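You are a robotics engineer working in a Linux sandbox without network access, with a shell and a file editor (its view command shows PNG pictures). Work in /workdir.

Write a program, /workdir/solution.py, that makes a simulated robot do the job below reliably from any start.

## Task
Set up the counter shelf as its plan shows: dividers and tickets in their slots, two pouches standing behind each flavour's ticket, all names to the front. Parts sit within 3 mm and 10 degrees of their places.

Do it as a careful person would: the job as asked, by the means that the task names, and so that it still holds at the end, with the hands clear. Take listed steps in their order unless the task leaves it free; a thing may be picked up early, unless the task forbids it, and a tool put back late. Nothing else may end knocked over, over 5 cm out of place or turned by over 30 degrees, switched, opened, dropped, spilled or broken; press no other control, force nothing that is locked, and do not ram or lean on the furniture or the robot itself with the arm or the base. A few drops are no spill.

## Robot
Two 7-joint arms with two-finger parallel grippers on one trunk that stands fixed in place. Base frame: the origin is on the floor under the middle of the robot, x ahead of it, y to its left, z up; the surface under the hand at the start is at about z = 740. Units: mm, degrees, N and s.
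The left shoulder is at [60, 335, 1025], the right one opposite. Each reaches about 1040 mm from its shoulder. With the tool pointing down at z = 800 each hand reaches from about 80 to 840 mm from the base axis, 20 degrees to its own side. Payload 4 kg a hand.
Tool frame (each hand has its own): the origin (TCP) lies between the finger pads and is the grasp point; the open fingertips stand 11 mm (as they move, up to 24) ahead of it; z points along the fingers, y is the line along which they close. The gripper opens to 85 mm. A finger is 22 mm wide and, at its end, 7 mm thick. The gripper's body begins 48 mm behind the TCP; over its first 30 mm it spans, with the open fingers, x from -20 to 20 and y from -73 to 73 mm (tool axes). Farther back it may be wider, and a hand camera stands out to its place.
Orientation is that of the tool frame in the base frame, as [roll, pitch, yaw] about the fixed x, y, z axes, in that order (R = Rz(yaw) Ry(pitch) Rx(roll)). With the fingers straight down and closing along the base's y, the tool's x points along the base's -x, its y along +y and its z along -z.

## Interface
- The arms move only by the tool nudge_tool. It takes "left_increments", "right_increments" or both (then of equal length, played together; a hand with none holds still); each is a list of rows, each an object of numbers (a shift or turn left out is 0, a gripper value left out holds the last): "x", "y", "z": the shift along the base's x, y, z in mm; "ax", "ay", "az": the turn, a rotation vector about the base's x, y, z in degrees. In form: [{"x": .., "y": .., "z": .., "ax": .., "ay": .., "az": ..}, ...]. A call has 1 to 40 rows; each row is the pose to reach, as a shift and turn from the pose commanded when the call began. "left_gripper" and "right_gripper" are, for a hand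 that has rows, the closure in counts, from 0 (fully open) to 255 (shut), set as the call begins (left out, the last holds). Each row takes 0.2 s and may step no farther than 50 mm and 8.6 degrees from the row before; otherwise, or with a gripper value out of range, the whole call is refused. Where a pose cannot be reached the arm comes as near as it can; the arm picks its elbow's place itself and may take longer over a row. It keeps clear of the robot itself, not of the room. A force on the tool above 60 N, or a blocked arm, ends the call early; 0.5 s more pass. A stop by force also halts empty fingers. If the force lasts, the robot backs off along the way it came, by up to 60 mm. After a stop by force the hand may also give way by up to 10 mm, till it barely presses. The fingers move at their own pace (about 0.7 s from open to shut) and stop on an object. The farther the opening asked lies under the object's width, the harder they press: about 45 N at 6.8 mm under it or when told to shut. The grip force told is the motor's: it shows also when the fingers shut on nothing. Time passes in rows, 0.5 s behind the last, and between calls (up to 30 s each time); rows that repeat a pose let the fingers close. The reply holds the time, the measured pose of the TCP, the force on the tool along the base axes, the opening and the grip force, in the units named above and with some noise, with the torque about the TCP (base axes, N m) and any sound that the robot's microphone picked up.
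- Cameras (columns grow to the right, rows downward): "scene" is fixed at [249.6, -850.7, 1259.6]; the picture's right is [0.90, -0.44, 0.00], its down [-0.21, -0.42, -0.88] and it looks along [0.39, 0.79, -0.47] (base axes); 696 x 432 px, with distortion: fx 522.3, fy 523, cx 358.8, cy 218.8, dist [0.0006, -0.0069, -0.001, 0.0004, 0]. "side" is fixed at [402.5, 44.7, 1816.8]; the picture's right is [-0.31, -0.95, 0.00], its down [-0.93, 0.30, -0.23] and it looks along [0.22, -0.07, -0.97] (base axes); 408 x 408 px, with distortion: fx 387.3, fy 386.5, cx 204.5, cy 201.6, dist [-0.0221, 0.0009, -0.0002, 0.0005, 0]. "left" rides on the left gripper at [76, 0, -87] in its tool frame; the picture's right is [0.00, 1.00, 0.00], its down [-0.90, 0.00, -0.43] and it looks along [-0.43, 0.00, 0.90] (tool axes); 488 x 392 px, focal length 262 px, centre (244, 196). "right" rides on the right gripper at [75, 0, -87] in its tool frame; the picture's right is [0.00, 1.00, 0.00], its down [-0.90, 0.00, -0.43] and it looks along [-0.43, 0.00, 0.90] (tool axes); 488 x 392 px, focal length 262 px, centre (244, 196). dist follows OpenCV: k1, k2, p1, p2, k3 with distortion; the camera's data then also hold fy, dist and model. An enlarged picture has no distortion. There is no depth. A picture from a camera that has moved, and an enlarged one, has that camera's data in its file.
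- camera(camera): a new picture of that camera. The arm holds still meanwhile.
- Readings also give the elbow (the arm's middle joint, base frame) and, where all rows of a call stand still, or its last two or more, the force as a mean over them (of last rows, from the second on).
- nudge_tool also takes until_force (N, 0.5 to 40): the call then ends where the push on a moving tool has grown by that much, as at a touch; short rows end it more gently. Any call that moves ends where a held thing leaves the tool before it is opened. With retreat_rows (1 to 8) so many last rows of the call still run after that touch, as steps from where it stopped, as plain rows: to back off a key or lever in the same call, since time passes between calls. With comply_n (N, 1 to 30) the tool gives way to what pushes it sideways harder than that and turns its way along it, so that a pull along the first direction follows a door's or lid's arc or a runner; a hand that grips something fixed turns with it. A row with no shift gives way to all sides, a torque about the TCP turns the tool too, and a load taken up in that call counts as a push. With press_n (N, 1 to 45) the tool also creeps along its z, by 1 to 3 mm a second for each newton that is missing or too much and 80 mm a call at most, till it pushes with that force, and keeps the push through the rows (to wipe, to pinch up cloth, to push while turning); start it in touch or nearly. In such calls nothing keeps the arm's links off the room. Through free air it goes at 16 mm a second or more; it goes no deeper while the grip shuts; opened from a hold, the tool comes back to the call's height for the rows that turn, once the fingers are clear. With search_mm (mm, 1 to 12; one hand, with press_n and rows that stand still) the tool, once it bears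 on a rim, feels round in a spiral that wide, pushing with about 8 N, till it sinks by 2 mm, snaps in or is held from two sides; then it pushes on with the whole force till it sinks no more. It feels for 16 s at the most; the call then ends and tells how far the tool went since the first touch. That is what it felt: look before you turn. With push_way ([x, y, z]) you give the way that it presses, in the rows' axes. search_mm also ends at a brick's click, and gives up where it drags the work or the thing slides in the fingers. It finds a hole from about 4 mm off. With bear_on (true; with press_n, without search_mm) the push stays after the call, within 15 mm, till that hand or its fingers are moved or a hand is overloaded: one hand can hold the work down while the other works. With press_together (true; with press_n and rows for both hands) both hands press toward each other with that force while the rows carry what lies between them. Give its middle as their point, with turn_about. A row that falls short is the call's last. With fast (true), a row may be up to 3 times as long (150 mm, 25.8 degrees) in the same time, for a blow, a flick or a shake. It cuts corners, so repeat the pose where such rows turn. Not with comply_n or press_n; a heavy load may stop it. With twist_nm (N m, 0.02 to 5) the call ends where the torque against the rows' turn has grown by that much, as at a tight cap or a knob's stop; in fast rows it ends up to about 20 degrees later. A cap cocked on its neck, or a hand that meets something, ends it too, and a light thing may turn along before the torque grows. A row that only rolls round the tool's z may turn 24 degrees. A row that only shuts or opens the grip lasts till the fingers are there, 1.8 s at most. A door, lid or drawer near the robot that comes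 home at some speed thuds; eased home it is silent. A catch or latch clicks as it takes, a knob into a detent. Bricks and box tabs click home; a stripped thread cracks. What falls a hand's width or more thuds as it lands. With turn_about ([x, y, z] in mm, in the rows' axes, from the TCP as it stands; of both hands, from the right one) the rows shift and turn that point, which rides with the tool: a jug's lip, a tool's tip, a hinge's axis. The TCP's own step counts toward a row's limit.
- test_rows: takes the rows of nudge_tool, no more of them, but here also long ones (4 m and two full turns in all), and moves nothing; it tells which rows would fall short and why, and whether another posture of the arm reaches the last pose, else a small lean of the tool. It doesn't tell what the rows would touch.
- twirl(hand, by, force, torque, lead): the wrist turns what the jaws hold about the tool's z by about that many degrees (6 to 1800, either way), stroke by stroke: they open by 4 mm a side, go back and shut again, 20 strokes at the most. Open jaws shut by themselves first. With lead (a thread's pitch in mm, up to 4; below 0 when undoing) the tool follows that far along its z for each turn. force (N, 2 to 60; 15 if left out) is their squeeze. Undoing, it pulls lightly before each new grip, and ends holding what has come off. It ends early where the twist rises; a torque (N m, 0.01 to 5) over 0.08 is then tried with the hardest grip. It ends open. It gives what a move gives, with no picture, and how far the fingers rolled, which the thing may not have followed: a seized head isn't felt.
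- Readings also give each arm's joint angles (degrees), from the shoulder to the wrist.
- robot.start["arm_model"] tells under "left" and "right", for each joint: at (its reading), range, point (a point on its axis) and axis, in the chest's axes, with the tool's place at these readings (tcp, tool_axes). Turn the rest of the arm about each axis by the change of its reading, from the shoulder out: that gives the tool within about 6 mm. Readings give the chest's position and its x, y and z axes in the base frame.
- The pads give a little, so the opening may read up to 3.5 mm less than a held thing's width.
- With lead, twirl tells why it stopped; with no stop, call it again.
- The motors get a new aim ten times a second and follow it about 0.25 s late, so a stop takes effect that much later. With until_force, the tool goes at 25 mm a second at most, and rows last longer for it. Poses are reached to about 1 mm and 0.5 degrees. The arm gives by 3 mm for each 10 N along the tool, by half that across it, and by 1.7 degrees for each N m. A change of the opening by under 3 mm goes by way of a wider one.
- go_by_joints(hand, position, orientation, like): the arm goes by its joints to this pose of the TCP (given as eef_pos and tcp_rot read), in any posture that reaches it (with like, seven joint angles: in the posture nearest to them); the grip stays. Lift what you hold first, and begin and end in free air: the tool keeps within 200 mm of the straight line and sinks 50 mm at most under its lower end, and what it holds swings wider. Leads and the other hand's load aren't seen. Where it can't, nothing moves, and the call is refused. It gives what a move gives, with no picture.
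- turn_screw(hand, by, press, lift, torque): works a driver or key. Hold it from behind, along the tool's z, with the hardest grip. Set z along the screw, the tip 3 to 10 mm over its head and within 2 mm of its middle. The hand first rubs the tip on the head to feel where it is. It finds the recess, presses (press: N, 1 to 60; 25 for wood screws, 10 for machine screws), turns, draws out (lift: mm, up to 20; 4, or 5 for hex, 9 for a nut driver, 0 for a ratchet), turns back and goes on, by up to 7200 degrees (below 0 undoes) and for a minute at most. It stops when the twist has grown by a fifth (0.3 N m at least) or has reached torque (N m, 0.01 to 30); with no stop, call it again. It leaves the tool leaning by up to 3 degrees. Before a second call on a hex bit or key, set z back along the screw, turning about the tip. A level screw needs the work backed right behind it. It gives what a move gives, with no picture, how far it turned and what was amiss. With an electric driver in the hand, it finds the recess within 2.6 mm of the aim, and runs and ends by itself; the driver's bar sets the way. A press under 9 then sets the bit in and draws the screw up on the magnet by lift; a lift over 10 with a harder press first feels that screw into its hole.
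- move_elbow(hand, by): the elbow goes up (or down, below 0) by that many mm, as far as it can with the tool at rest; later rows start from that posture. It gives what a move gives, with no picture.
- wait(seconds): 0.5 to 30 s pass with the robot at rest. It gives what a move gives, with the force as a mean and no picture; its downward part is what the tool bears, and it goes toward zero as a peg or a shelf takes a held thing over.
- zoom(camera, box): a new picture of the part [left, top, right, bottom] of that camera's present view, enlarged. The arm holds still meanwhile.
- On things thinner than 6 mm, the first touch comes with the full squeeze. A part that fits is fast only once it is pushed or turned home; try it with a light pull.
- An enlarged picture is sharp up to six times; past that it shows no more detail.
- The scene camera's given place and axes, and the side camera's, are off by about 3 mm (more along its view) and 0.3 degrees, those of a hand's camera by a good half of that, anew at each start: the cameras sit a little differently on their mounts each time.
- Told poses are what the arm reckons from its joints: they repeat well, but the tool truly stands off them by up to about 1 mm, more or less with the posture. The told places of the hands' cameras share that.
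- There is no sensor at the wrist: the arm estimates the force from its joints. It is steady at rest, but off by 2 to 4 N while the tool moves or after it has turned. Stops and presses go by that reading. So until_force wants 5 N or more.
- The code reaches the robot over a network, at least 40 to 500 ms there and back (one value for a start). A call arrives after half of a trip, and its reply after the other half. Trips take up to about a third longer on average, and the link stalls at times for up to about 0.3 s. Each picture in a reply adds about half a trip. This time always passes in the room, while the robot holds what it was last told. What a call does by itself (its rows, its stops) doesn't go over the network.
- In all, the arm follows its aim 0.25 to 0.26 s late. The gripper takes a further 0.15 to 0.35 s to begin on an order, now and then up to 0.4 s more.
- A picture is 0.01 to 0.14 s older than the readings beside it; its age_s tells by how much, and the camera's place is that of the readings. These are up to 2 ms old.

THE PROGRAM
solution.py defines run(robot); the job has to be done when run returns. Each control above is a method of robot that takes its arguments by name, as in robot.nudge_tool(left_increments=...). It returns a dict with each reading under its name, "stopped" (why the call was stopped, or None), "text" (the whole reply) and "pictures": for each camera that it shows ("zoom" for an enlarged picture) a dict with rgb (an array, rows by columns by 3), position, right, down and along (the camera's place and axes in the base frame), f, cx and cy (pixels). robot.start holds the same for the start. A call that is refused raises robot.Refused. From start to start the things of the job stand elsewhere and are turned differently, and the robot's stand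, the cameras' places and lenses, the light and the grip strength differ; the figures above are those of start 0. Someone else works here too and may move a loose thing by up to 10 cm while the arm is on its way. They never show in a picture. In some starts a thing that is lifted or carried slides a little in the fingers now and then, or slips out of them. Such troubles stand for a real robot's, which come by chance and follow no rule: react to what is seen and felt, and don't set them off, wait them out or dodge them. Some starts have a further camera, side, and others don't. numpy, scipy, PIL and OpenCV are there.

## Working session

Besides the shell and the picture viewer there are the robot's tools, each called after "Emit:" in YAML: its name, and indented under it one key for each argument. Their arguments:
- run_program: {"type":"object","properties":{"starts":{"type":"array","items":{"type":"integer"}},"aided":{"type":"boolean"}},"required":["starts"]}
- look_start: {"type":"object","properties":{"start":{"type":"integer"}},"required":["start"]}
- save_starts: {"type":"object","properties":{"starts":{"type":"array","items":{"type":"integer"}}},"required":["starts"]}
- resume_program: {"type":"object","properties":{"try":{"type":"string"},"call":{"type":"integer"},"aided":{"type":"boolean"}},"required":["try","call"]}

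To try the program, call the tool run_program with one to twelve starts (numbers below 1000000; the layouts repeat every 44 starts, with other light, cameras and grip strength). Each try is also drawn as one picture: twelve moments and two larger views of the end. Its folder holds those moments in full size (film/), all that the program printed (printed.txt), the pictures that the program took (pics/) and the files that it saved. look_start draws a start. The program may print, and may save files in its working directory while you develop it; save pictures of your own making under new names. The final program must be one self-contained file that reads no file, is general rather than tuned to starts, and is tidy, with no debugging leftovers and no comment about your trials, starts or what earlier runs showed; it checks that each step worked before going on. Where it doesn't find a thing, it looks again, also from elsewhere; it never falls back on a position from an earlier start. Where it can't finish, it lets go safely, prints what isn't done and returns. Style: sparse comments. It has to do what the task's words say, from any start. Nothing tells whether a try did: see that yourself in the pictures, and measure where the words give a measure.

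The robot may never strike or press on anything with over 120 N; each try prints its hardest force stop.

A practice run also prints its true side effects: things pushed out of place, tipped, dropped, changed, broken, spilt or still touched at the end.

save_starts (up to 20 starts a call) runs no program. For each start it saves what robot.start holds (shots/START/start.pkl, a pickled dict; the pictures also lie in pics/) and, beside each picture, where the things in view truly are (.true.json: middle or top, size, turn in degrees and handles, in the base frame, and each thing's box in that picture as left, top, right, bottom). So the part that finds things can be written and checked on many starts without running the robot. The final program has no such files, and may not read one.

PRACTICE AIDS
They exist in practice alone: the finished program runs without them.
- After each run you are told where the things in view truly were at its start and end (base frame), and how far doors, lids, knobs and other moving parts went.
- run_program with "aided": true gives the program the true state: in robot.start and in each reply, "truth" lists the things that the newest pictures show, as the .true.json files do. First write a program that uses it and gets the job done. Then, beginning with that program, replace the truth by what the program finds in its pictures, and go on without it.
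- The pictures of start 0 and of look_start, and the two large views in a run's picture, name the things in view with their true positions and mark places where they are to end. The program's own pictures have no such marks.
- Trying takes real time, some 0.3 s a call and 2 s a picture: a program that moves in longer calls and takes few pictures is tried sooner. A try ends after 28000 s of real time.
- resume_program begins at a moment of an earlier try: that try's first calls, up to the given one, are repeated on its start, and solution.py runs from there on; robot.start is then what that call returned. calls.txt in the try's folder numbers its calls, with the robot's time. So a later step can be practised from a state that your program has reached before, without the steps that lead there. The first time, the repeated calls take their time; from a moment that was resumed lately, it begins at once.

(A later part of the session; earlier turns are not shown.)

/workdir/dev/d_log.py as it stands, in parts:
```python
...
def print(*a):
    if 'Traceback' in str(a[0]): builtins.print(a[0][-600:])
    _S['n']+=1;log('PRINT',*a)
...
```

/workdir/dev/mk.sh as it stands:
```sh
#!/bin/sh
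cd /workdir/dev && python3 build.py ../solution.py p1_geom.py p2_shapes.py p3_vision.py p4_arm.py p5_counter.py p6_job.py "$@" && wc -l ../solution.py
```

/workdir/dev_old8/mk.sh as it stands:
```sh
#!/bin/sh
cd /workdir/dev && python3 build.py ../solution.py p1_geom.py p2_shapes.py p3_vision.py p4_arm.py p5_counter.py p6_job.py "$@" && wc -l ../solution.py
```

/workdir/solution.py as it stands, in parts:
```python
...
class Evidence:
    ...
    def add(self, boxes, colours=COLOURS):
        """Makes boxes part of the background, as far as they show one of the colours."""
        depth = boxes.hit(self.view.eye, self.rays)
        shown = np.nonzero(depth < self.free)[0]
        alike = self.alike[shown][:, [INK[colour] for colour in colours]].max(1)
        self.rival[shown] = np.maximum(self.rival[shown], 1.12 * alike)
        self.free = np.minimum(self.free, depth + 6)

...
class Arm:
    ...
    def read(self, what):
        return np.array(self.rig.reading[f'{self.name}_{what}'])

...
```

```bash
cd /workdir/dev && sed -n 1,260p p6_job.py
```

```text
# ---------------------------------------------------------------- planning

STAND_OFF = shift(z=-60)
MOST_DRAGS = 8
Carry = namedtuple('Carry', 'cost thing arm grasp target')


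def first(options):
    return next(filter(None, options), None)


def sweep(tool, grasp):
    """The room that the hand takes as it comes in, shuts and lifts."""
    shut, opened = hand_boxes(grasp.width, 5), hand_boxes(grasp.opening, 5)
    return (shut.at(tool) + shut.at(shift(z=40) @ tool) + opened.at(tool)
            + opened.at(tool @ shift(z=-30)) + opened.at(tool @ STAND_OFF))


def clearance(tool, grasp, obstacles):
    return sweep(tool, grasp).gap(obstacles, 15)


def crowding(tool, grasp, obstacles):
    gap = clearance(tool, grasp, obstacles)
    return 3 / (gap + 0.5) if gap > 0.2 else np.inf


def reach_cost(arm, tools):
    tools = np.array([tools, tools @ STAND_OFF, shift(z=60) @ tools])
    points = np.array([tools, tools @ shift(z=-WRIST_TO_TCP)])[..., None, :2, 3]
    apart = norm(points - arm.other.joints()[:, :2], axis=-1).min((0, -1))
    return np.where(apart > 150, arm.strain(tools), np.inf).max(0)


class Planner:
    def __init__(self, rig, counter):
        self.rig, self.counter = rig, counter
        self.failures, self.homes = [], {}

    def costs(self, grasps, poses, obstacles):
        """The cost of holding a thing at each of some like poses (rows) by each arm and grasp."""
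        tools = np.array(poses)[:, None] @ np.array([grasp.tool for grasp in grasps])
        costs = np.stack([reach_cost(arm, tools) for arm in self.rig.arms], 1)
        for k, grasp in enumerate(grasps):
            if np.isfinite(costs[..., k]).any():
                costs[..., k] += grasp.cost / 2 + crowding(tools[0, k], grasp, obstacles)
        for arm, tool in self.failures:
            unlike = (norm(tools[..., :3, 3] - tool[:3, 3], axis=-1) / 40
                      + norm(tools[..., :3, :3] - tool[:3, :3], axis=(-2, -1)) * 2)
            costs[:, self.rig.arms.index(arm)] += 2 * np.exp(-unlike ** 2)
        return costs.reshape(len(poses), -1)

    def free_spots(self, thing):
        counter = self.counter
        boxes = sum((lost.shape.boxes.at(pose) for lost in counter.missing() for pose in lost.former),
                    counter.boxes(thing))
        room = Boxes.spanning((-60, 60, -60, 60, 0, 110))
        spots = [counter.front @ shift(x, y) for x in (-260, -170, -80, 80, 170, 260) for y in (118, 178)]
        return [spot for spot in spots if room.at(spot).gap(boxes) > 0]

    def rests(self, shape, without):
        """Groups of like poses to put a thing down in, on the table or in the rack, each with its cost."""
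        counter, centred, spots = self.counter, shift(*-shape.middle), self.free_spots(without)
        groups = [([shape.resting(spot @ turn('z', yaw) @ footing @ centred)
                    for spot in spots for yaw in range(0, 360, 20)], cost) for footing, cost in shape.footings]
        if counter.rack.pose is not None:
            slots = [counter.rack.pose @ slot for slot in shape.slots]
            slots = [slot for slot in slots if not counter.in_the_way(shape.boxes.at(slot).grown(4), without)]
            groups += [([shape.resting(slot @ turn('z', yaw) @ edge @ centred, slot[2, 3])
                         for slot in slots for yaw in (0, 180)], 1.5) for edge in Plate.ON_EDGE]
        return [(poses, cost) for poses, cost in groups if poses]

    def carry(self, thing, goal):
        """The first carry on the easiest way to the goal, or to a rest elsewhere if there is no goal."""
        shape, obstacles = thing.shape, self.counter.obstacles(thing)
        holder = next((arm for arm in self.rig.arms if arm.load is thing), None)
        grasps = shape.grasps + ([holder.grasp] if holder else [])
        options = list(itertools.product(self.rig.arms, grasps))
        if holder:
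            start = np.where([arm is holder and grasp is holder.grasp for arm, grasp in options], 0, np.inf)
        else:
            start = self.costs(grasps, [thing.pose], obstacles)[0]
        ends = [] if goal is None else [goal @ twin for twin in shape.twins]
        tables = [self.costs(grasps, [end], obstacles) for end in ends]
        targets, checked, floor = list(ends), set(), self.counter.table.grown((500, 500, 0))
        if not np.isfinite(start).any():
            return None
        if not ends or (start + np.vstack(tables)).min() > 5:
            for poses, cost in self.rests(shape, thing if ends or holder else None):
                targets += poses
                tables.append(self.costs(grasps, poses, floor) + cost)
        costs = np.vstack(tables or [np.full(len(options), np.inf)])
        while chain := cheapest_chain(start, costs, len(ends) or len(targets)):
            total, holds = chain
            unchecked = {hold for hold in holds if hold[0] >= len(ends)} - checked
            if not unchecked:
                row, column = holds[0]
                return Carry(total, thing, *options[column], targets[row])
            for row, column in unchecked:
                grasp = options[column][1]
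                tool = targets[row] @ grasp.tool
                costs[row, column] += 3 * (crowding(tool, grasp, obstacles) - min(crowding(tool, grasp, floor), 5))
            checked |= unchecked
        return None

    def tows_too_far(self, thing, step):
        """Whether what the thing lies on would end out of place if it came along."""
        shifts = [fixture.middle() - self.homes.setdefault(fixture, fixture.middle())
                  for fixture in self.counter.known()
                  if fixture.shape.hollow and fixture.boxes().gap(thing.boxes()) < 3]
        return any(norm(so_far + step) > 42 for so_far in shifts)

    def drag(self, thing):
        """A short drag under the shut fingertips to where the thing is easier to grasp."""
        counter, shape, presses = self.counter, thing.shape, thing.presses()
        obstacles, pivot = counter.obstacles(thing), shift(*apply(thing.pose, shape.press_points[0]))
        start = self.costs(presses, [thing.pose], obstacles)[0]
        if thing.drags >= MOST_DRAGS or not np.isfinite(start).any():
            return None

        def overlap(move):
            return -min(thing.boxes().at(shift(z=9) @ move).gap(obstacles), 0)

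        drags, options = [], list(itertools.product(self.rig.arms, presses))
        for mm, way, yaw in itertools.product((20, 40), range(0, 360, 45), (0, -40, 40)):
            step = mm * turn('z', way)[:3, 0]
            move = shift(*step) @ pivot @ turn('z', yaw) @ inv(pivot)
            target, jam = move @ thing.pose, overlap(move) - overlap(np.eye(4))
            on_table = shape.boxes.at(target).corners()[..., 0].min() > counter.front[0, 3] + 30
            if jam < 6 and on_table and not self.tows_too_far(thing, step):
                totals = start + self.costs(presses, [target], obstacles)[0]
                ease = np.exp(-self.costs(shape.grasps, [target], obstacles) / 3).sum()
                cost = totals.min() - 3 * np.log(ease + 1e-3) + max(jam, 0) / 2 + mm / 30 + abs(yaw) / 20
                drags.append(Carry(cost, thing, *options[totals.argmin()], target))
        return min((drag for drag in drags if np.isfinite(drag.cost)), key=lambda drag: drag.cost, default=None)

    def blockers(self, thing):
        """The fewest neighbours that have to go before the thing can be grasped, or else dragged."""
        counter = self.counter
        fixed = sum((fixture.boxes() for fixture in counter.known() if fixture.shape.hollow), counter.table)
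        for grasps in (thing.shape.grasps, thing.presses()):
            costs = self.costs(grasps, [thing.pose], fixed + counter.card.boxes()).reshape(2, -1).min(0)
            groups = [counter.in_the_way(sweep(thing.pose @ grasps[k].tool, grasps[k]).grown(0.3), thing)
                      for k in np.argsort(costs) if np.isfinite(costs[k])]
            if any(groups):
                return min(filter(None, groups), key=len)
        return []

    def route(self, arm, target, by_joints):
        """The poses above the hand and above its target between which it passes clear of everything."""
        body, obstacles = arm.body(), self.counter.obstacles(arm.load)

        def gap(poses):
            return min(body.at(pose).gap(obstacles, 40) for pose in poses)

        def can_rise(low, high):
            return gap(arm.glide([low, high], 20)) > min(gap([low]) - 1, 3)

        for height in (890 if arm.load else 920, 950, 990, 1030) if by_joints else (0, 860, 900, 940, 980, 1030):
            up, over = arm.raised(arm.aim, height), arm.raised(target, height)
            if by_joints:
                clear = gap(arm.swing_path(up, over)) > 35
            else:
                clear = gap(arm.glide([up, up, over], 20, 5)) > 18
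            if (clear and can_rise(arm.aim, up) and can_rise(target, over)
                    and (by_joints or arm.can_follow([up, over, target]))):
                return up, over
        return None


def cheapest_chain(start, costs, ends):
    """The cost and the holds (pose, option) of the best run of carries to one of the first rows."""
    to_go = [np.where(np.arange(len(costs)) < ends, 0, np.inf)]
    for _ in range(3):
        to_go.append(np.minimum(to_go[-1], (costs + (costs + to_go[-1][:, None]).min(0)).min(1)))
    total, holds, row = (start + costs + to_go[-1][:, None]).min(), [], None
    if not np.isfinite(total):
        return None
    while row is None or row >= ends:
        totals = (start if row is None else costs[row]) + costs + to_go.pop()[:, None]
        onto, column = np.unravel_index(totals.argmin(), totals.shape)
        holds += [(onto, column)] + ([] if row is None else [(row, column)])
        row = onto
    return total, holds


# ---------------------------------------------------------------- the job

# Vantages: how far to the hand's own side, how far back and how high; of the table, then of the frame.
LOOKOUT, OVERHEAD = (400, 200, 450), (240, 420, 430)
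ABOVE_FRAME, BEFORE_FRAME = (200, -60, 270), (220, -300, 300)
MOST_CARRIES = 80


class Job:
    def __init__(self, robot):
        self.rig = Rig(robot)
        self.arms = self.rig.arms
        self.counter = Counter()
        self.planner = Planner(self.rig, self.counter)
        self.carries = 0

    def travel(self, arm, target):
        """Takes the hand over the target; if it is empty or turns far, by the joints, which keeps the elbow in."""
        arm.correct()
        twist = abs(swing_and_twist(target)[1] - swing_and_twist(arm.aim)[1])
        for by_joints in (False, True) if arm.load and twist < 65 else (True, False):
            route = self.planner.route(arm, target, by_joints)
            if route and not by_joints:
                return arm.go(*route, mm=28)
            if route:
                if not near(arm.aim, route[0], 5, 1):
                    arm.follow(route[:1])
                if arm.swing(route[1]):
                    return None
        raise Setback(f'no way for the {arm.name} hand')

    def watch(self, arm, axes, vantage, x, y):
        """Takes an empty hand to a vantage, with its camera on a point."""
        across, deep, high = vantage
        pose = arm.camera.facing(*apply(axes, [(-across * arm.side, deep, high), (x, y, 20)]))
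        if not near(arm.aim, pose, 15, 3):
            try:
                self.travel(arm, pose)
            except Setback:
                arm.follow([arm.raised(arm.aim, 1030)], mm=12, until_force=15)
                arm.swing(arm.raised(pose, 1030))
        if arm.opening < FULLY_OPEN:
            arm.set_opening(FULLY_OPEN)

    def park(self):
        for arm in self.arms:
            self.watch(arm, self.counter.front, LOOKOUT, 0, 380)

    def get_bearings(self):
        counter, views = self.counter, []
        for arm in self.arms:
            arm.camera.calibrate()
        for eye, ahead in (((400, 380, 1200), 620), ((450, 280, 1250), 750), ((420, 450, 1150), 550)):
            for arm in self.arms:
                arm.swing(arm.camera.facing(np.multiply(eye, (1, arm.side, 1)), (ahead, 0, TABLE_Z)))
            views += [arm.camera.balanced_look() for arm in self.arms]
            if counter.find_table(views):
                counter.read_plan(views)
                counter.find([counter.frame], counter.evidences(views))
                if counter.frame.pose is not None:
                    return
        raise Setback("the table, the plan or the frame wasn't found")

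    def frame_has_moved(self, views):
        counter, frame = self.counter, self.counter.frame
        pose = counter.sight(frame, views).pose
        moved = frame.shape.distance(pose, frame.pose) > 7
        if moved:
            counter.move_frame(pose)
        return moved

    def measure_frame(self):
```

```bash
cd /workdir/dev && sed -n 261,520p p6_job.py
```

```text
        counter = self.counter
        for arm in self.arms:
            self.watch(arm, counter.frame.pose, ABOVE_FRAME, -120 * arm.side, 0)
        counter.refit_frame([arm.camera.look() for arm in self.arms])

    def tile(self, axes, x, y, half_x=170, half_y=140):
        region = apply(axes, CUBE * (half_x, half_y, 45) + (x, y, 45))
        return [self.counter.anchor(arm, arm.camera.look(region)) for arm in self.arms]

    def shelf_tiles(self):
        frame = self.counter.frame.pose
        return (self.tile(frame, -90, 0, 110, 80) + self.tile(frame, 90, 0, 110, 80)
                + self.tile(frame, 0, -140, 160, 70))

    def survey(self):
        """Looks closely at the shelf, then over the whole table for as long as something is missing."""
        counter = self.counter
        self.measure_frame()
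        views = self.shelf_tiles()
        for arm in self.arms:
            self.watch(arm, counter.frame.pose, BEFORE_FRAME, 0, -90)
        views += self.shelf_tiles()
        counter.take_stock(views, 2.5)
        for vantage in (LOOKOUT, OVERHEAD):
            if counter.missing():
                for x in (-325, 325, 0):
                    for arm in self.arms:
                        self.watch(arm, counter.front, vantage, x, 380)
                    views += self.tile(counter.front, x, 400) + self.tile(counter.front, x, 130)
                counter.take_stock(views, 4, searching=True)
        self.park()

    def glance(self):
        """Tells whether the frame and the things yet to be placed are still where they were."""
        counter = self.counter
        views, missing = [arm.camera.look() for arm in self.arms], counter.missing()
        if self.frame_has_moved(views):
            return False
        watched = counter.fixtures[1:] + counter.unplaced()
        evidences = counter.evidences(list(map(counter.anchor, self.arms, views)),
                                      [thing for thing in counter.known() if thing not in watched])
        counter.confirm(watched, evidences, 10)
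        return counter.missing() == missing

    def due(self, patient=True):
        """The empty places whose turn it is; without patience, also those of later steps."""
        empty = self.counter.empty_places()
        return [place for place in empty if type(place.shape) is type(empty[0].shape) or not patient]

    def carry_away(self, thing):
        """A carry that takes a thing to its place if that is due, or else to a rest."""
        goals = [place.pose for place in self.due()
                 if place.shape is thing.shape and not self.counter.in_the_way(place.boxes(), thing)]
        goals.sort(key=lambda goal: thing.shape.distance(goal, thing.pose) > 20)
        return first(self.planner.carry(thing, goal) for goal in goals + [None])

    def make_room(self, thing):
        """A drag that frees a thing, or a carry that takes away a neighbour."""
        drag = self.planner.drag(thing)
        if drag and drag.cost < 20 and thing.drags < 2:
            return drag
        carry = first(self.planner.carry(blocker, None) for blocker in self.planner.blockers(thing))
        thing.hemmed_in = bool(carry)
        return carry or drag

    def fill(self, place):
        carries = (self.planner.carry(thing, place.pose)
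                   for thing in self.counter.unplaced() if thing.shape is place.shape)
        return min(filter(None, carries), key=lambda carry: carry.cost, default=None)

    def next_carry(self, patient):
        counter = self.counter
        unplaced = counter.unplaced()
        urgent = ([thing for thing in counter.in_frame() if thing in unplaced]
                  + [thing for thing in unplaced if thing.hemmed_in])
        places = [place for place in self.due(patient) if not counter.in_the_way(place.boxes())]
        wanted = [thing for thing in unplaced if any(thing.shape is place.shape for place in places)]
        return (first(map(self.carry_away, urgent)) or first(map(self.make_room, urgent))
                or first(map(self.fill, places)) or first(map(self.make_room, wanted)))

    def set_down(self, arm):
        """A carry that puts the load on the nearest free spot, turned as it is."""
        thing = arm.load
        ways = sorted((spot[:3, 3] - thing.middle() for spot in self.planner.free_spots(thing)), key=norm)
        return first(Carry(0, thing, arm, arm.grasp, thing.shape.resting(shift(*way) @ thing.pose)) for way in ways)

    def approach(self, arm, thing, grasp):
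        planned, stand_off = thing.pose, thing.pose @ grasp.tool @ STAND_OFF
        arm.set_opening(grasp.opening)
        self.travel(arm, stand_off)
        arm.go(stand_off, mm=25)
        self.counter.look_at(thing, arm)
        thing.pose = min((thing.pose @ twin for twin in thing.shape.twins), key=lambda pose: norm(pose - planned))
        if (not near(planned, thing.pose, 12, 15)
                or clearance(thing.pose @ grasp.tool, grasp, self.counter.obstacles(thing)) < -1):
            raise Setback(f'the {thing.name} needs another grasp')

    def pick(self, arm, thing, grasp):
        tool, arm.grasp = thing.pose @ grasp.tool, grasp
        arm.go(tool @ shift(z=-35), mm=15)
        if grasp.shallow:
            arm.go(tool @ shift(z=-5), mm=6, until_force=12)
            if arm.follow([shift(z=-3) @ tool], mm=1, until_force=6):
                arm.go(shift(z=1) @ arm.aim)
        else:
            arm.go(tool, mm=6, until_force=12)
        arm.set_opening(grasp.width - 7)
        if not arm.holding or arm.width > grasp.width + 6:
            raise Setback(f'no hold on the {thing.name}')
        x, _, z = apply(inv(tool), arm.pose[:3, 3])
        arm.load, arm.grasp = thing, grasp._replace(tool=grasp.tool @ shift(x, 0, z))
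        arm.go(shift(z=25) @ tool, mm=6, until_force=15)

    def drag(self, arm, thing, grasp, move):
        thing.drags += 1
        tool = thing.pose @ grasp.tool
        self.planner.failures.append((arm, move @ tool))
        arm.go(shift(z=12) @ tool, mm=12)
        if arm.follow([shift(z=-12) @ tool], mm=2, until_force=6):
            arm.follow([move @ arm.aim], mm=3, press_n=6, push_way=[0, 0, -1])
        arm.follow([shift(z=10) @ arm.aim, arm.aim @ STAND_OFF], mm=12)
        thing.former, thing.pose = [thing.pose], move @ thing.pose
        self.counter.look_at(thing, arm)

    def check_load(self, arm, target):
        if not arm.holding:
            raise Setback(f'the {arm.load.name} has slipped out')
        self.counter.look_at_load(arm)
        if clearance(shift(z=3) @ target @ arm.grasp.tool, arm.grasp, self.counter.obstacles(arm.load)) < -2:
            raise Setback(f'the {arm.load.name} sits wrongly in the fingers')

    def put(self, arm, target):
        thing, shape = arm.load, arm.load.shape

        def above(height, aside=(0, 0)):
            return shift(*aside, height) @ target @ arm.grasp.tool

        self.travel(arm, above(65))
        self.check_load(arm, target)
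        body, obstacles = arm.body(), self.counter.obstacles(thing)
        berth = max(((0, 0), (-3, 0)), key=lambda aside: body.at(above(25, aside)).gap(obstacles, 3))
        arm.go(arm.raised(above(65, berth), arm.aim[2, 3]), above(65, berth), mm=15)
        for aside in ((0, 0), (0, 0), (-1.5, 1), (1.5, -1), (-1.5, -1), (1.5, 1)):
            arm.go(above(20, berth), mm=6, until_force=10)
            self.check_load(arm, target)
            arm.go(above(19, aside), mm=3)
            arm.follow([above(-shape.seating_depth, aside)], mm=3, until_force=shape.seating_force)
            self.check_load(arm, target)
            if shape.lowest(thing.pose) < shape.lowest(target) + 4.5:
                break
        else:
            raise Setback(f"the {thing.name} doesn't go in")
        self.let_go(arm)
        thing.pose = self.counter.settled(shape, thing.pose)
        self.counter.look_at(thing, arm)

    def let_go(self, arm):
        arm.set_opening(max(arm.grasp.opening, arm.width + 4 * arm.holding))
        arm.load = arm.grasp = None
        arm.follow([arm.aim @ STAND_OFF], mm=12)

    def attempt(self, carry):
        """Makes a carry and tells whether it worked; if not, the hand draws back with what it still holds."""
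        _, thing, arm, grasp, target = carry
        tool, move = thing.pose @ grasp.tool, target @ inv(thing.pose)
        try:
            if not arm.load:
                self.approach(arm, thing, grasp)
                if not grasp.width:
                    self.drag(arm, thing, grasp, move)
                    return False
                if thing.fills(Thing('goal', thing.shape, target)):
                    return True
                thing.touch_ups += near(thing.pose, target, 10, 20)
                self.pick(arm, thing, grasp)
            thing.hemmed_in, thing.searches, thing.refuted = False, 0, []
            tool = target @ arm.grasp.tool
            self.put(arm, target)
            return True
        except Setback as setback:
            print(setback)
        if arm.load:
            arm.follow([arm.raised(arm.aim, 900)], mm=12)
            thing.pose = arm.pose @ inv(arm.grasp.tool)
            if not arm.holding:
                arm.load = arm.grasp = None
                thing.forget()
                return False
        elif arm.grasp:
            self.let_go(arm)
            thing.forget(refuted=True)
        self.planner.failures.append((arm, tool))
        return False

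    def unload(self, arm):
        """Puts down what a hand still holds after a setback, if need be right where it is."""
        for _ in range(3):
            if arm.load and (carry := self.planner.carry(arm.load, None) or self.set_down(arm)):
                self.attempt(carry)
        if arm.load:
            arm.load.forget()
            arm.follow([placed(arm.aim, (*arm.aim[:2, 3], TABLE_Z))], mm=5, until_force=7)
            self.let_go(arm)

    def carry_on(self, patient):
        """Makes carries for as long as all goes as planned."""
        while self.carries < MOST_CARRIES and (carry := self.next_carry(patient)):
            self.carries += 1
            worked = self.attempt(carry)
            self.unload(carry.arm)
            self.park()
            if not (self.glance() and worked):
                return

    def work(self):
        idle = 0
        self.survey()
        while self.counter.empty_places() and idle < 3:
            carries = self.carries
            self.carry_on(patient=idle < 2)
            idle = 0 if self.carries > carries else idle + 1
            for thing in self.counter.unplaced() if idle else ():
                thing.forget()
            self.survey()

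    def run(self):
        try:
            self.get_bearings()
            self.work()
        except Setback as setback:
            print(f'stopped: {setback}')
        if self.counter.frame.pose is None:
            print('not done: the whole shelf')
        else:
            for place in self.counter.empty_places():
                print(f'not done: {place.name}')


def run(robot):
    Job(robot).run()
```

```bash
cd /workdir/dev && cp -r /workdir/dev /workdir/dev_old9 2>/dev/null; ./mk.sh && awk 'length > 115 {print FILENAME": "FNR": "length}' ../solution.py | head -40; cat > unused.py <<'E'
import ast,collections,re
s=open('/workdir/solution.py').read()
t=ast.parse(s)
defs=[]
for n in ast.walk(t):
    if isinstance(n,(ast.FunctionDef,ast.ClassDef)): defs.append(n.name)
    if isinstance(n,ast.Name) and isinstance(n.ctx,ast.Store): defs.append(n.id)
    if isinstance(n,ast.Attribute) and isinstance(n.ctx,ast.Store): defs.append(n.attr)
    if isinstance(n,ast.alias): defs.append(n.asname or n.name)
    if isinstance(n,ast.arg): defs.append(n.arg)
loads=set()
for n in ast.walk(t):
    if isinstance(n,ast.Name) and isinstance(n.ctx,ast.Load): loads.add(n.id)
    if isinstance(n,ast.Attribute) and isinstance(n.ctx,ast.Load): loads.add(n.attr)
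print(sorted(set(defs)-loads))
for f in ast.walk(t):
    if isinstance(f,ast.FunctionDef):
        st={n.id for n in ast.walk(f) if isinstance(n,ast.Name) and isinstance(n.ctx,ast.Store)}|{a.arg for a in f.args.args}
        ld={n.id for n in ast.walk(f) if isinstance(n,ast.Name) and isinstance(n.ctx,ast.Load)}
        u=st-ld-{'_','self'}
        if u: print(f.name,f.lineno,u)
E
python3 unused.py; cat d_log.py | head -150; cat colours.txt
```

```text
1948 ../solution.py
../solution.py: 195: 116
../solution.py: 556: 119
../solution.py: 1371: 119
../solution.py: 1793: 116
['_', '__add__']
ink 283 {'normal', 'point'}
oriented 286 {'cover', 'views'}
ink 337 {'normal', 'point'}
ink 417 {'normal', 'point'}


# ---- development only
import pickle, time, traceback, builtins, re
_log=open('log.txt','w'); _shots=[]; _S={'truth':{}, 'tag':'', 'job':None,'frame':None,'t0':time.time(),'n':0,'limit':4200,'most':14,'surveys':0}
np.set_printoptions(precision=1,suppress=True,linewidth=200)
def log(*a):
    s=' '.join(map(str,a));lead=len(s)-len(s.lstrip())
    if 'Traceback' not in s:
        for x,y in ((r'\[ +','['),(r' +',' '),(r'\.([ \]])',r'\1'),(r' \]',']'),(r'-0([ \]])',r'0\1'),(' sev| mix|\'',''),('; the commanded.*',''),('the force on the tool changed by as much as was asked','FORCE'),(r'stopped in (row \d+) \(\w+ hand\)',r'\1')): s=re.sub(x,y,s)
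    builtins.print(' '*lead+s.strip(),file=_log,flush=True)
def print(*a):
    if 'Traceback' in str(a[0]): builtins.print(a[0][-600:])
    _S['n']+=1;log('PRINT',*a)
def _call(self,control,_o=Rig.call,**kw):
    if control in('camera','zoom','test_rows'):
        r=_o(self,control,**kw)
        if control not in _S: _S[control]=1;log('    KEYS',control,{k:type(v).__name__ for k,v in r.items()})
        return r
    try: reply=_o(self,control,**kw)
    except Setback as e: log('REFUSED',control,e); raise
    r=self.reading; h=kw.get('hand') or ('left' if 'left_increments' in kw else 'right')
    extra=[l for l in r['text'].split('\n') if not l.startswith(('left_','right_','chest','clock'))and 'joints allow' not in l]
    log('   ',r['clock'],h[0],control[0],{k:v for k,v in kw.items() if k in('until_force','press_n',h+'_gripper')} or '',np.array(r[h+'_eef_pos']),'q',np.round(r[h+'_joint angles']).astype(int),'E',round(r[h+'_elbow'][0]),round(r[h+'_elbow'][1]),'F',np.round(r[h+'_force']),'w',r[h+'_gripper_width'],r[h+'_gripper_force'],*extra)
    return reply
Rig.call=_call
class _Robot:
    def __init__(s,r): s.r=r
    def __getattr__(s,n):
        f=getattr(s.r,n)
        if n=='test_rows':
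            def g(**k):
                r=f(**k)
                if 'every row is in reach' not in r['text']: log('    TEST',r['text'][:300].replace('\n',' | '))
                return r
            return g
        if n not in('camera','zoom'): return f
        def g(**k):
            r=f(**k); _S['last']=r; return r
        return g
def _look(self,points=None,_o=Camera.look):
    v=_o(self,points); r=_S['last']; p=dict(list(r['pictures'].values())[0]); arms=self.arm.rig.arms
    p['png']=cv2.imencode('.jpg',p.pop('rgb'),[cv2.IMWRITE_JPEG_QUALITY,97,cv2.IMWRITE_JPEG_SAMPLING_FACTOR,cv2.IMWRITE_JPEG_SAMPLING_FACTOR_444])[1]
    c=_S['job'].counter
    p.update(rigid=1,cam=self.arm.name,tag=_S['tag'],truth=r.get('truth'),pose=v.pose.copy(),gain=self.gain,boxes=(v.robot.poses,v.robot.halves),
        T={a.name:a.pose for a in arms},w={a.name:a.width for a in arms},hold={a.name:(c.loose.index(a.load),tuple(a.grasp)) for a in arms if a.load},
        known=[(t.name,t.pose) for t in c.fixtures+c.loose],former=[t.former for t in c.fixtures+c.loose],clock=self.arm.rig.reading['clock'],card=c.card.pose,front=c.front,table=c.table and (c.table.poses,c.table.halves),
        reading={k:x for k,x in self.arm.rig.reading.items() if k.startswith(('left_','right_'))})
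    for t in p['truth'] or ():
        if 'frame' in t['name']: _S['frame']=tpose(t)
    v.truth=p['truth']; v.index=len(_shots); _shots.append(p); return v
Camera.look=_look
def _anchor(self,arm,v,*a,_o=Counter.anchor):
    _o(self,arm,v,*a);_shots[v.index]['anchored']=v.pose.copy();return v
Counter.anchor=_anchor
def tname(t): return t['name'].replace('small ','').replace('row ','').replace('counter shelf ','')
def tpose(t):
    c=shift(*t['centre'])@turn('z',t['yaw']);c[2,3]=740
    return c
def _up(pose): return '' if pose[2,2]>.9999 else 'up %s'%(pose[2,:3]*100).round()
def _err(c,thing,pose,n=2):
    T={tuple(t['centre']):t for p in _shots[-n:] for t in p['truth'] or () if tname(t)==thing.name}.values()
    if pose is None: return 'LOST '+' '.join('%s y%d t%d'%(apply(inv(_S['frame']),t['centre']).round(),t['yaw'],t['tilt']) for t in T)
    m=apply(inv(c.frame.pose)@pose,thing.shape.middle);s='%s %s'%(m,_up(pose))
    if not T or _S['frame'] is None: return s
    t=min(T,key=lambda t:norm(apply(inv(_S['frame']),t['centre'])-m))
    return s+' ERR %s y%d t%d/%.0f'%(m-apply(inv(_S['frame']),t['centre']),t['yaw'],t['tilt'],angle(pose[:3,2],UP))
_J={}
def _judge(self,*a,_o=Counter.judge):
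    s=_o(self,*a);_J[id(s.pose)]=_J[a[0]]=s;return s
Counter.judge=_judge
def _sight(self,thing,views,_o=Counter.sight):
    s=_o(self,thing,views);_J[thing]=s;return s
Counter.sight=_sight
def _merit(t):
    s=_J.get(id(t.pose)) or _J.get(t)
    return 'e%.2f c%.2f a%.2f o%.1f'%s[1:] if s else ''
def _look_at(self,thing,arm,_o=Counter.look_at):
    _S['tag']=('at',self.loose.index(thing),arm.name);_J.clear();i=len(_shots)
    try: return _o(self,thing,arm)
    finally: _S['tag']='';log(' AT',i,_err(self,thing,thing.pose),_merit(thing))
Counter.look_at=_look_at
def _look_load(self,arm,_o=Counter.look_at_load):
    _S['tag']=('load',self.loose.index(arm.load),arm.name);g=arm.grasp.tool;i=len(_shots);r=_o(self,arm);_S['tag']=''
    log('  LOAD',i,_err(self,arm.load,arm.load.pose),'change',step_between(np.eye(4),inv(arm.grasp.tool)@g),'anchor',step_between(inv(arm.error)@arm.pose,arm.pose)[:3]);return r
Counter.look_at_load=_look_load
def _changes(name):
    o=getattr(Counter,name)
    def f(self,things,ev,*a,**k):
        before=[t.pose for t in things];t0=time.process_time();_J.clear();r=o(self,things,ev,*a,**k)
        for b,t in zip(before,things):
            if b is not t.pose and self.frame.pose is not None: log(' '*(1+(_S['surveys']<2 and name=='find'))+name.upper(),'%d+%d'%(ev[0].view.index,len(ev)),t.name,_err(self,t,t.pose,len(ev)),_merit(t))
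        return r
    setattr(Counter,name,f)
_changes('find');_changes('confirm')
def _survey(self,*a,_o=Job.survey):
    _S['surveys']+=1;i=len(_shots);t0=time.process_time();f=self.counter.frame;b=f.pose;_o(self,*a)
    log('SURVEY %d-%d'%(i,len(_shots)),'t%.0f cpu %.0f'%(self.rig.reading['clock'],time.process_time()-t0),'frame moved %.1f'%f.shape.distance(b,f.pose),'missing',[t.name for t in self.counter.missing()])
Job.survey=_survey
def _moved(self,v,_o=Job.frame_has_moved):
    f=self.counter.frame;b=f.pose;r=_o(self,v);log('FRAME' if r else '  FRAME','%.1f'%f.shape.distance(b,_J[f].pose));return r
Job.frame_has_moved=_moved
def _attempt(self,c,_o=Job.attempt):
    if time.time()-_S['t0']>_S['limit'] or _S['n']>_S['most']: raise KeyboardInterrupt
    log('CARRY',c.thing.name,c.arm.name[0],'w%.0f'%c.grasp.width,(c.grasp.tool[:3,2]*100).round(),'to',apply(inv(self.counter.frame.pose)@c.target,c.thing.shape.middle).round(),_up(c.target),'$%.1f'%c.cost); return _o(self,c)
Job.attempt=_attempt
def _carry(self,thing,goal,*a,_o=Planner.carry):
    t=time.process_time(); c=_o(self,thing,goal,*a)
    log('  PLAN' if c else ' NOPLAN',thing.name,goal is not None,c and ('%.1f'%c.cost,c.arm.name),'%.1fs'%(time.process_time()-t)); return c
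Planner.carry=_carry
def _verdict(robot):
    T={}
    for cam in ('left','right','scene'):
        for t in robot.camera(camera=cam).get('truth') or (): T[t['name'],tuple(np.round(np.array(t['centre'])))]=t
    if not T: return
    F=[tpose(t) for t in T.values() if 'frame' in t['name']][0];c=Counter();out=[];worst=0
    for name,pose in c.layout():
        m=apply(pose,c.shapes[name].middle);L=[t for t in T.values() if tname(t)==name]
        if not L: out.append(name+' unseen');continue
        t=min(L,key=lambda t:norm(apply(inv(F),t['centre'])-m));e=apply(inv(F),t['centre'])-m
        y=(t['yaw']-np.degrees(np.arctan2(F[1,0],F[0,0]))+90)%(180 if name=='divider' else 360)-90
        log('  FINAL',name,e,round(y),t['tilt']);worst=max(worst,norm(e))
        if norm(e)>2.8 or abs(y)>7 or min(t['tilt'],180-t['tilt'] if name=='divider' else 999)>7: out.append(name)
    s='VERDICT worst %.1f %s'%(worst,'%d bad: %s'%(len(out),out[0]) if out else 'OK');builtins.print(s);log(s)
def run(robot):
    for cam in ('left','right'):
        if cam not in robot.start['pictures']: robot.start['pictures'][cam]=robot.camera(camera=cam)['pictures'][cam]
    try:
        _S['job']=job=Job(_Robot(robot)); job.run()
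    except KeyboardInterrupt: log('ABORT')
    except Exception: print(traceback.format_exc())
    pickle.dump((robot.start,_shots),open('shots.pkl','wb')); _verdict(robot)
    log('real',round(time.time()-_S['t0']),'cpu',round(time.process_time()),'robot',round(job.rig.reading['clock']),'pics',len(_shots),'carries',job.carries,'prints',_S['n'],'surveys',_S['surveys'])
def _find0(self,things,ev,*a,_o=Counter.find,**k):
    if things==[self.frame] and _S['job'].rig.reading['clock']>200: self.frame.pose=_S['frame'];return
    return _o(self,things,ev,*a,**k)
Counter.find=_find0
    'wood': (4.82, 0.23, 0.33, 0.22, 0.04, 0.02),
    'slate': (4.30, -0.08, -0.07, 0.35, 0.05, 0.02),
    'steel': (4.80, 0.02, 0.03, 0.28, 0.04, 0.015),
    'walnut': (4.25, 0.28, 0.26, 0.25, 0.06, 0.02),
    'white': (4.85, 0.08, 0.09, 0.40, 0.04, 0.018),
    'black': (3.80, 0.03, 0.03, 0.32, 0.09, 0.025),
    'soot': (3.70, 0.15, 0.155, 0.30, 0.14, 0.038),
    'blue': (4.35, -0.20, -0.38, 0.35, 0.19, 0.08),
    'orange': (4.58, 0.55, 0.34, 0.30, 0.14, 0.05),
    'pink': (4.75, 0.43, -0.08, 0.28, 0.10, 0.06),
    'beige': (4.78, 0.10, 0.13, 0.32, 0.05, 0.02),
    'sky': (4.98, -0.10, 0.01, 0.30, 0.04, 0.03),
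    'sage': (4.98, 0.00, 0.18, 0.28, 0.035, 0.025),
    'brown': (4.00, 0.15, 0.16, 0.26, 0.07, 0.03),
    'yellow': (4.65, 0.13, 0.76, 0.28, 0.19, 0.05),
    'gold': (4.67, 0.27, 0.78, 0.22, 0.19, 0.07),
    'green': (4.13, -0.19, 0.71, 0.22, 0.20, 0.06),
    'pad': (4.50, 0.02, 0.02, 0.30, 0.08, 0.08),
```

```bash
cd /workdir/runs && ls | tr '\n' ' '; echo; ls 020_start24 | head -20; df -h /workdir | tail -1
```

```text
003_start0 004_start4 005_start4 006_start4 007_start2 008_start1 008_start3 008_start7 009_start11 009_start12 009_start17 009_start22 009_start25 009_start26 009_start29 009_start3 009_start30 009_start6 009_start7 009_start8 010_start3 011_start0 011_start1 011_start2 011_start3 011_start4 011_start5 011_start6 011_start7 011_start8 011_start9 012_start0 012_start1 012_start2 012_start3 012_start4 012_start5 012_start6 012_start8 013_start1 013_start6 014_start10 014_start11 014_start6 015_start10 015_start11 015_start12 015_start13 015_start14 015_start15 015_start16 015_start17 015_start18 015_start19 015_start20 015_start21 016_start16 017_start16 018_start16 019_start10 019_start18 019_start19 019_start22 019_start23 019_start24 019_start25 019_start26 020_start24 020_start27 020_start28 020_start29 020_start30 020_start31 020_start51 020_start62 
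calls.txt
film
film.png
log.txt
pics
printed.txt
shots.pkl
solution.py
/dev/vda        252G   12G   70G  15% /
```

```bash
cd /workdir/runs && grep -c "isn.t where\|^FRAME\|another grasp" 01[1-9]*/log.txt 02*/log.txt | grep -v ":0" | tr '\n' ' '; echo; for r in 015_start1[0-9] 015_start2* 019_start2[2356] 020_*; do grep -H "CONFIRM\|^FRAME\|isnt where" $r/log.txt | head -3 | cut -c1-170; done; cat 020_start24/printed.txt; tail -1 020_*/log.txt
```

```text
011_start0/log.txt:1 011_start2/log.txt:1 011_start4/log.txt:3 011_start8/log.txt:7 011_start9/log.txt:2 012_start0/log.txt:1 012_start2/log.txt:4 012_start3/log.txt:4 012_start5/log.txt:3 012_start6/log.txt:1 012_start8/log.txt:1 015_start12/log.txt:2 015_start14/log.txt:1 015_start17/log.txt:1 015_start21/log.txt:1 019_start19/log.txt:4 019_start23/log.txt:3 019_start24/log.txt:1 020_start31/log.txt:1 
015_start11/log.txt: CONFIRM 166+12 pudina ticket [131 -175.6 26] ERR [-0.1 2.2 0] y-91 t0/0 e0.77 c0.47 a0.61 o0.0
015_start11/log.txt: CONFIRM 244+12 pudina ticket [135.6 -58.9 32] ERR [0.6 -3.2 0] y-91 t0/0 e0.69 c-0.06 a0.85 o0.0
015_start13/log.txt: CONFIRM 160+12 rack [3.2 -153.6 8] e0.67 c0.61 a1.82 o0.0
015_start13/log.txt: CONFIRM 160+12 ratlami pouch [288.1 -138.4 16.7] up [0 99 -14] ERR [-0.9 2.6 1.7] y87 t98/98 e0.77 c0.77 a0.22 o0.1
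015_start13/log.txt: CONFIRM 160+24 ratlami pouch [291.3 -138.3 16.7] up [0 99 -14] ERR [2.3 2.7 1.7] y87 t98/98 e0.72 c0.83 a1.61 o0.1
015_start14/log.txt: CONFIRM 36+12 ratlami pouch [276.6 -124.5 16.7] up [0 99 -14] ERR [-3.4 -0.5 1.7] y83 t98/98 e0.75 c0.71 a0.22 o0.1
015_start14/log.txt: CONFIRM 36+24 ratlami pouch [281.9 -122.7 16.7] up [0 99 -14] ERR [1.9 1.3 1.7] y83 t98/98 e0.73 c0.82 a1.52 o0.1
015_start14/log.txt: CONFIRM 66+12 ratlami pouch [276.4 -124.7 16.7] up [0 99 -14] ERR [-3.6 -0.7 1.7] y83 t98/98 e0.76 c0.70 a0.22 o0.1
015_start15/log.txt: CONFIRM 48+12 ratlami pouch [281.8 -148.5 16.7] up [0 99 -14] ERR [-3.2 -1.5 1.7] y87 t98/98 e0.70 c0.72 a0.20 o0.1
015_start15/log.txt: CONFIRM 48+12 pudina pouch [380.5 -144.9 13.7] up [0 -99 -14] ERR [-1.5 -0.9 -1.3] y-85 t97/98 e0.68 c0.18 a0.12 o0.1
015_start15/log.txt: CONFIRM 48+24 ratlami pouch [286.7 -146.9 16.7] up [0 99 -14] ERR [1.7 0.1 1.7] y87 t98/98 e0.73 c0.86 a1.81 o0.1
015_start16/log.txt: CONFIRM 132+12 rack [2.3 -152.9 8] e0.69 c0.68 a1.67 o0.0
015_start16/log.txt: CONFIRM 132+12 aloo pouch [-378.5 -122.8 15.8] up [0 -99 -14] ERR [3.5 -3.8 0.8] y-86 t98/98 e0.81 c0.65 a0.15 o0.1
015_start16/log.txt: CONFIRM 132+24 aloo pouch [-381.2 -122.6 15.8] up [0 -99 -14] ERR [0.8 -3.6 0.8] y-86 t98/98 e0.72 c0.63 a1.40 o0.1
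015_start17/log.txt: CONFIRM 72+12 aloo pouch [-378.4 -118.5 15.8] up [0 -99 -14] ERR [3.6 0.5 0.8] y-86 t98/98 e0.85 c0.61 a0.13 o0.1
015_start17/log.txt: CONFIRM 72+12 ratlami pouch [270.7 -107.4 16.7] up [0 99 -14] ERR [-1.3 -2.4 1.7] y86 t98/98 e0.59 c0.76 a0.29 o0.1
015_start17/log.txt: CONFIRM 142+12 rack [-1.2 -154.5 8] e0.70 c0.64 a1.69 o0.0
015_start20/log.txt: CONFIRM 36+12 ratlami pouch [271.3 -133.1 16.7] up [0 99 -14] ERR [-2.7 -3.1 1.7] y86 t98/98 e0.68 c0.63 a0.22 o0.1
015_start20/log.txt: CONFIRM 36+24 ratlami pouch [274.6 -132 16.7] up [0 99 -14] ERR [0.6 -2 1.7] y86 t98/98 e0.69 c0.79 a1.63 o0.1
015_start20/log.txt: CONFIRM 102+12 ratlami pouch [271.5 -133.2 16.7] up [0 99 -14] ERR [-2.5 -3.2 1.7] y86 t98/98 e0.67 c0.61 a0.22 o0.1
015_start21/log.txt: CONFIRM 136+12 tray [332.5 -81.8 5] e0.90 c0.64 a0.13 o0.0
015_start21/log.txt: CONFIRM 136+12 aloo pouch [-377.8 -121.1 15.8] up [0 -99 -14] ERR [3.2 -2.1 0.8] y-86 t98/98 e0.75 c0.76 a0.11 o0.1
015_start21/log.txt: CONFIRM 136+12 ratlami pouch [278.7 -134.9 16.7] up [0 99 -14] ERR [-4.3 -1.9 1.7] y85 t98/98 e0.74 c0.70 a0.22 o0.1
019_start22/log.txt: CONFIRM 142+12 rack [-6.3 -153 8] e0.73 c0.66 a1.65 o0.0
019_start22/log.txt: CONFIRM 142+12 tray [324 -54.9 5] e0.94 c0.66 a0.14 o0.0
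019_start22/log.txt: CONFIRM 142+12 pudina pouch [369.1 -109.4 13.7] up [0 -99 -14] ERR [2.1 2.6 -1.3] y-92 t97/98 e0.79 c0.34 a0.19 o0.1
019_start23/log.txt: CONFIRM 36+12 tray [341.6 -59 5] e0.95 c0.57 a0.10 o0.0
019_start23/log.txt: CONFIRM 36+12 ratlami pouch [287 -111.2 16.7] up [0 99 -14] ERR [-3 -3.2 1.7] y83 t98/98 e0.76 c0.75 a0.22 o0.1
019_start23/log.txt: CONFIRM 36+12 pudina pouch [388.3 -113.8 13.7] up [0 -99 -14] ERR [1.3 -0.8 -1.3] y-89 t97/98 e0.64 c0.44 a0.12 o0.1
019_start25/log.txt: CONFIRM 296+12 rack [9.9 -162 8] e0.69 c0.67 a1.64 o0.0
019_start26/log.txt: CONFIRM 304+12 rack [9.8 -164.8 8] e0.72 c0.60 a1.66 o0.0
019_start26/log.txt: CONFIRM 304+12 tray [324.9 -87.8 5] e0.91 c0.93 a0.25 o0.0
020_start24/log.txt: CONFIRM 36+12 rack [13.6 -154.4 8] e0.60 c0.45 a1.16 o0.0
020_start24/log.txt: CONFIRM 36+12 ratlami pouch [280.4 -126.5 16.7] up [0 99 -14] ERR [-3.6 -2.5 1.7] y81 t98/98 e0.76 c0.75 a0.22 o0.1
020_start24/log.txt: CONFIRM 36+12 aloo pouch [-377.9 -120.5 15.8] up [0 -99 -14] ERR [4.1 -1.5 0.8] y-86 t98/98 e0.86 c0.65 a0.16 o0.1
020_start27/log.txt: CONFIRM 84+12 rack [0.9 -153.8 8] e0.67 c0.59 a1.64 o0.0
020_start27/log.txt: CONFIRM 84+12 pudina ticket [-114.5 -124.7 27.2] up [0 -16 99] ERR [0.5 -0.7 1.2] y-90 t14/9 e0.89 c0.37 a1.03 o0.1
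020_start27/log.txt: CONFIRM 84+12 ratlami pouch [286.4 -113.9 16.7] up [0 99 -14] ERR [-2.6 -1.9 1.7] y85 t98/98 e0.74 c0.71 a0.22 o0.1
020_start28/log.txt: CONFIRM 288+12 tray [-338 -77.1 5] e0.97 c0.87 a0.21 o0.0
020_start29/log.txt: CONFIRM 300+12 tray [342.4 -87.6 5] e0.95 c0.89 a0.19 o0.0
020_start30/log.txt: CONFIRM 284+12 tray [321.1 -82 5] e0.91 c0.92 a0.25 o0.0
020_start31/log.txt: CONFIRM 216+12 rack [0.4 -153.8 8] e0.71 c0.65 a1.75 o0.0
020_start31/log.txt: CONFIRM 258+12 tray [313.4 -63.8 5] e0.90 c0.90 a0.26 o0.0
020_start31/log.txt: CONFIRM 258+12 ratlami pouch [-87.6 -287 12.4] up [2 -99 -15] ERR [-0.6 1 2.4] y-150 t99/98 e0.91 c0.70 a0.22 o0.1
020_start51/log.txt: CONFIRM 48+12 ratlami pouch [281.1 -129.2 16.7] up [0 99 -14] ERR [-3.9 -2.2 1.7] y91 t98/98 e0.74 c0.74 a0.23 o0.1
020_start51/log.txt: CONFIRM 48+12 pudina pouch [381.7 -118.9 14.7] up [3 -100 -8] ERR [-0.3 -0.9 -0.3] y-81 t97/94 e0.83 c0.50 a0.15 o0.2
020_start51/log.txt: CONFIRM 48+24 ratlami pouch [286.5 -128.2 16.7] up [0 99 -14] ERR [1.5 -1.2 1.7] y91 t98/98 e0.72 c0.85 a1.55 o0.1
020_start62/log.txt: CONFIRM 296+12 rack [16.3 -156.5 8] e0.68 c0.72 a1.66 o0.0
VERDICT worst 1.6 OKtail: option used in invalid context -- 1
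```

```bash
cd /workdir/runs && for r in 015_start12 015_start14 015_start17 015_start21 020_start31 011_start0 011_start2 011_start9; do echo == $r; grep -B12 "isnt where\|^FRAME\|another grasp" $r/log.txt | grep -v "^   " | cut -c1-150; done
```

```text
== 015_start12
 FIND 108+24 pudina ticket [-79.1 -82 7.2] up [-2 -97 -26] ERR [0.3 1.7 0.2] y-89 t107/105 e0.88 c0.25 a3.41 o0.2
SURVEY 106-132 t582 cpu 28 frame moved 0.3 missing []
  PLAN pudina ticket True (15.4, right) 1.3s
CARRY pudina ticket r w60 [0 88 47] to [-195 -337 1] up [0 -100 0] $15.4
 AT 132 [-79.3 -83.1 1.5] up [0 -100 0] ERR [0.2 0.5 -5.5] y-89 t107/90 e0.87 c0.25 a0.34 o0.2
PRINT the pudina ticket needs another grasp
--
 FIND 152+24 aloo pouch [375.5 -8.2 56.3] ERR [1.6 -1.7 0.3] y-83 t0/0 e0.84 c0.59 a0.69 o0.1
 FIND 152+24 ratlami pouch [-285.1 11.9 56.2] ERR [-0.2 1.9 -0.8] y-100 t0/0 e0.75 c0.52 a0.97 o0.1
 FIND 152+24 gathiya pouch [273.8 -3.2 56.3] ERR [0.8 -0.5 0.3] y81 t0/0 e0.80 c0.82 a0.92 o0.1
 FIND 152+24 pudina pouch [367.7 -125.5 13.7] up [0 -99 -14] ERR [0.9 -1.1 -1.3] y-88 t97/98 e0.76 c0.39 a1.44 o0.1
 FIND 152+24 pudina ticket [-79.1 -82 7.2] up [-1 -97 -26] ERR [0.4 1.6 0.2] y-89 t107/105 e0.90 c0.28 a3.44 o0.2
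SURVEY 150-176 t733 cpu 49 frame moved 0.1 missing []
  PLAN pudina ticket True (15.4, left) 1.4s
CARRY pudina ticket l w60 [0 88 47] to [56 -283 1] up [0 -100 0] $15.4
 AT 176 [-79.2 -83 1.5] up [0 -100 0] ERR [0.2 0.6 -5.5] y-89 t107/90 e0.79 c0.25 a0.37 o0.2
PRINT the pudina ticket needs another grasp
== 015_start14
 CONFIRM 66+24 divider [312.6 -201.4 32.4] up [-2 -16 -99] ERR [276.6 -49.4 6.4] y-90 t0/171 e0.79 c0.48 a0.21 o0.2
 CONFIRM 66+24 ratlami pouch [281.8 -123.1 16.7] up [0 99 -14] ERR [1.8 0.9 1.7] y83 t98/98 e0.73 c0.82 a1.52 o0.1
 FIND 66+24 divider [-48.7 -103.3 35.1] up [20 -2 98] ERR [-9.7 45.7 9.1] y-90 t12/12 e0.45 c0.65 a3.23 o0.2
SURVEY 64-90 t371 cpu 23 frame moved 0.4 missing []
  PLAN divider True (0.6, left) 0.3s
CARRY divider l w3 [0 0 -100] to [-90 9 32] $0.6
 AT 90 [-39.2 -147 26] ERR [-0.2 2 0] y-90 t12/0 e0.83 c0.97 a0.37 o0.3
PRINT the divider needs another grasp
== 015_start17
 AT 62 [89.8 8.2 32] ERR [-0.2 0.2 0] y-90 t0/0 e0.95 c0.20 a0.35 o0.0
  FRAME 3.3
  PLAN aloo ticket True (0.9, left) 0.2s
CARRY aloo ticket l w3 [17 0 -98] to [-135 -56 32] $0.9
 AT 66 [126.6 -178.6 26] ERR [11.6 -2.6 0] y-90 t0/0 e0.66 c-0.15 a0.15 o0.0
PRINT the aloo ticket needs another grasp
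== 015_start21
 AT 198 [-164.4 -347 11.8] up [0 -99 -14] ERR [1.6 1 0.8] y-131 t98/98 e0.76 c0.60 a0.66 o0.1
  FRAME 3.8
  PLAN aloo pouch True (3.3, right) 0.1s
  PLAN aloo pouch True (11.8, right) 0.3s
CARRY aloo pouch r w65 [0 91 -42] to [-135 29 66] $3.3
 AT 202 [-164.4 -349.4 9] up [-1 -99 -15] ERR [1.6 -1.4 -2] y-131 t98/99 e0.75 c0.61 a0.65 o0.2
PRINT the aloo pouch needs another grasp
== 020_start31
 AT 248 [-88.1 -287.8 12.4] up [0 -99 -14] ERR [-1.1 0.2 2.4] y-150 t99/98 e0.80 c0.60 a0.74 o0.1
  FRAME 0.5
  PLAN ratlami pouch True (5.0, right) 0.1s
CARRY ratlami pouch r w65 [0 87 -50] to [-45 -20 66] $5.0
 AT 252 [-88.6 -288.1 12.3] up [3 -99 -17] ERR [-1.6 -0.1 2.3] y-150 t99/100 e0.84 c0.49 a0.58 o0.2
PRINT the ratlami pouch needs another grasp
== 011_start0
== 011_start2
== 011_start9
```

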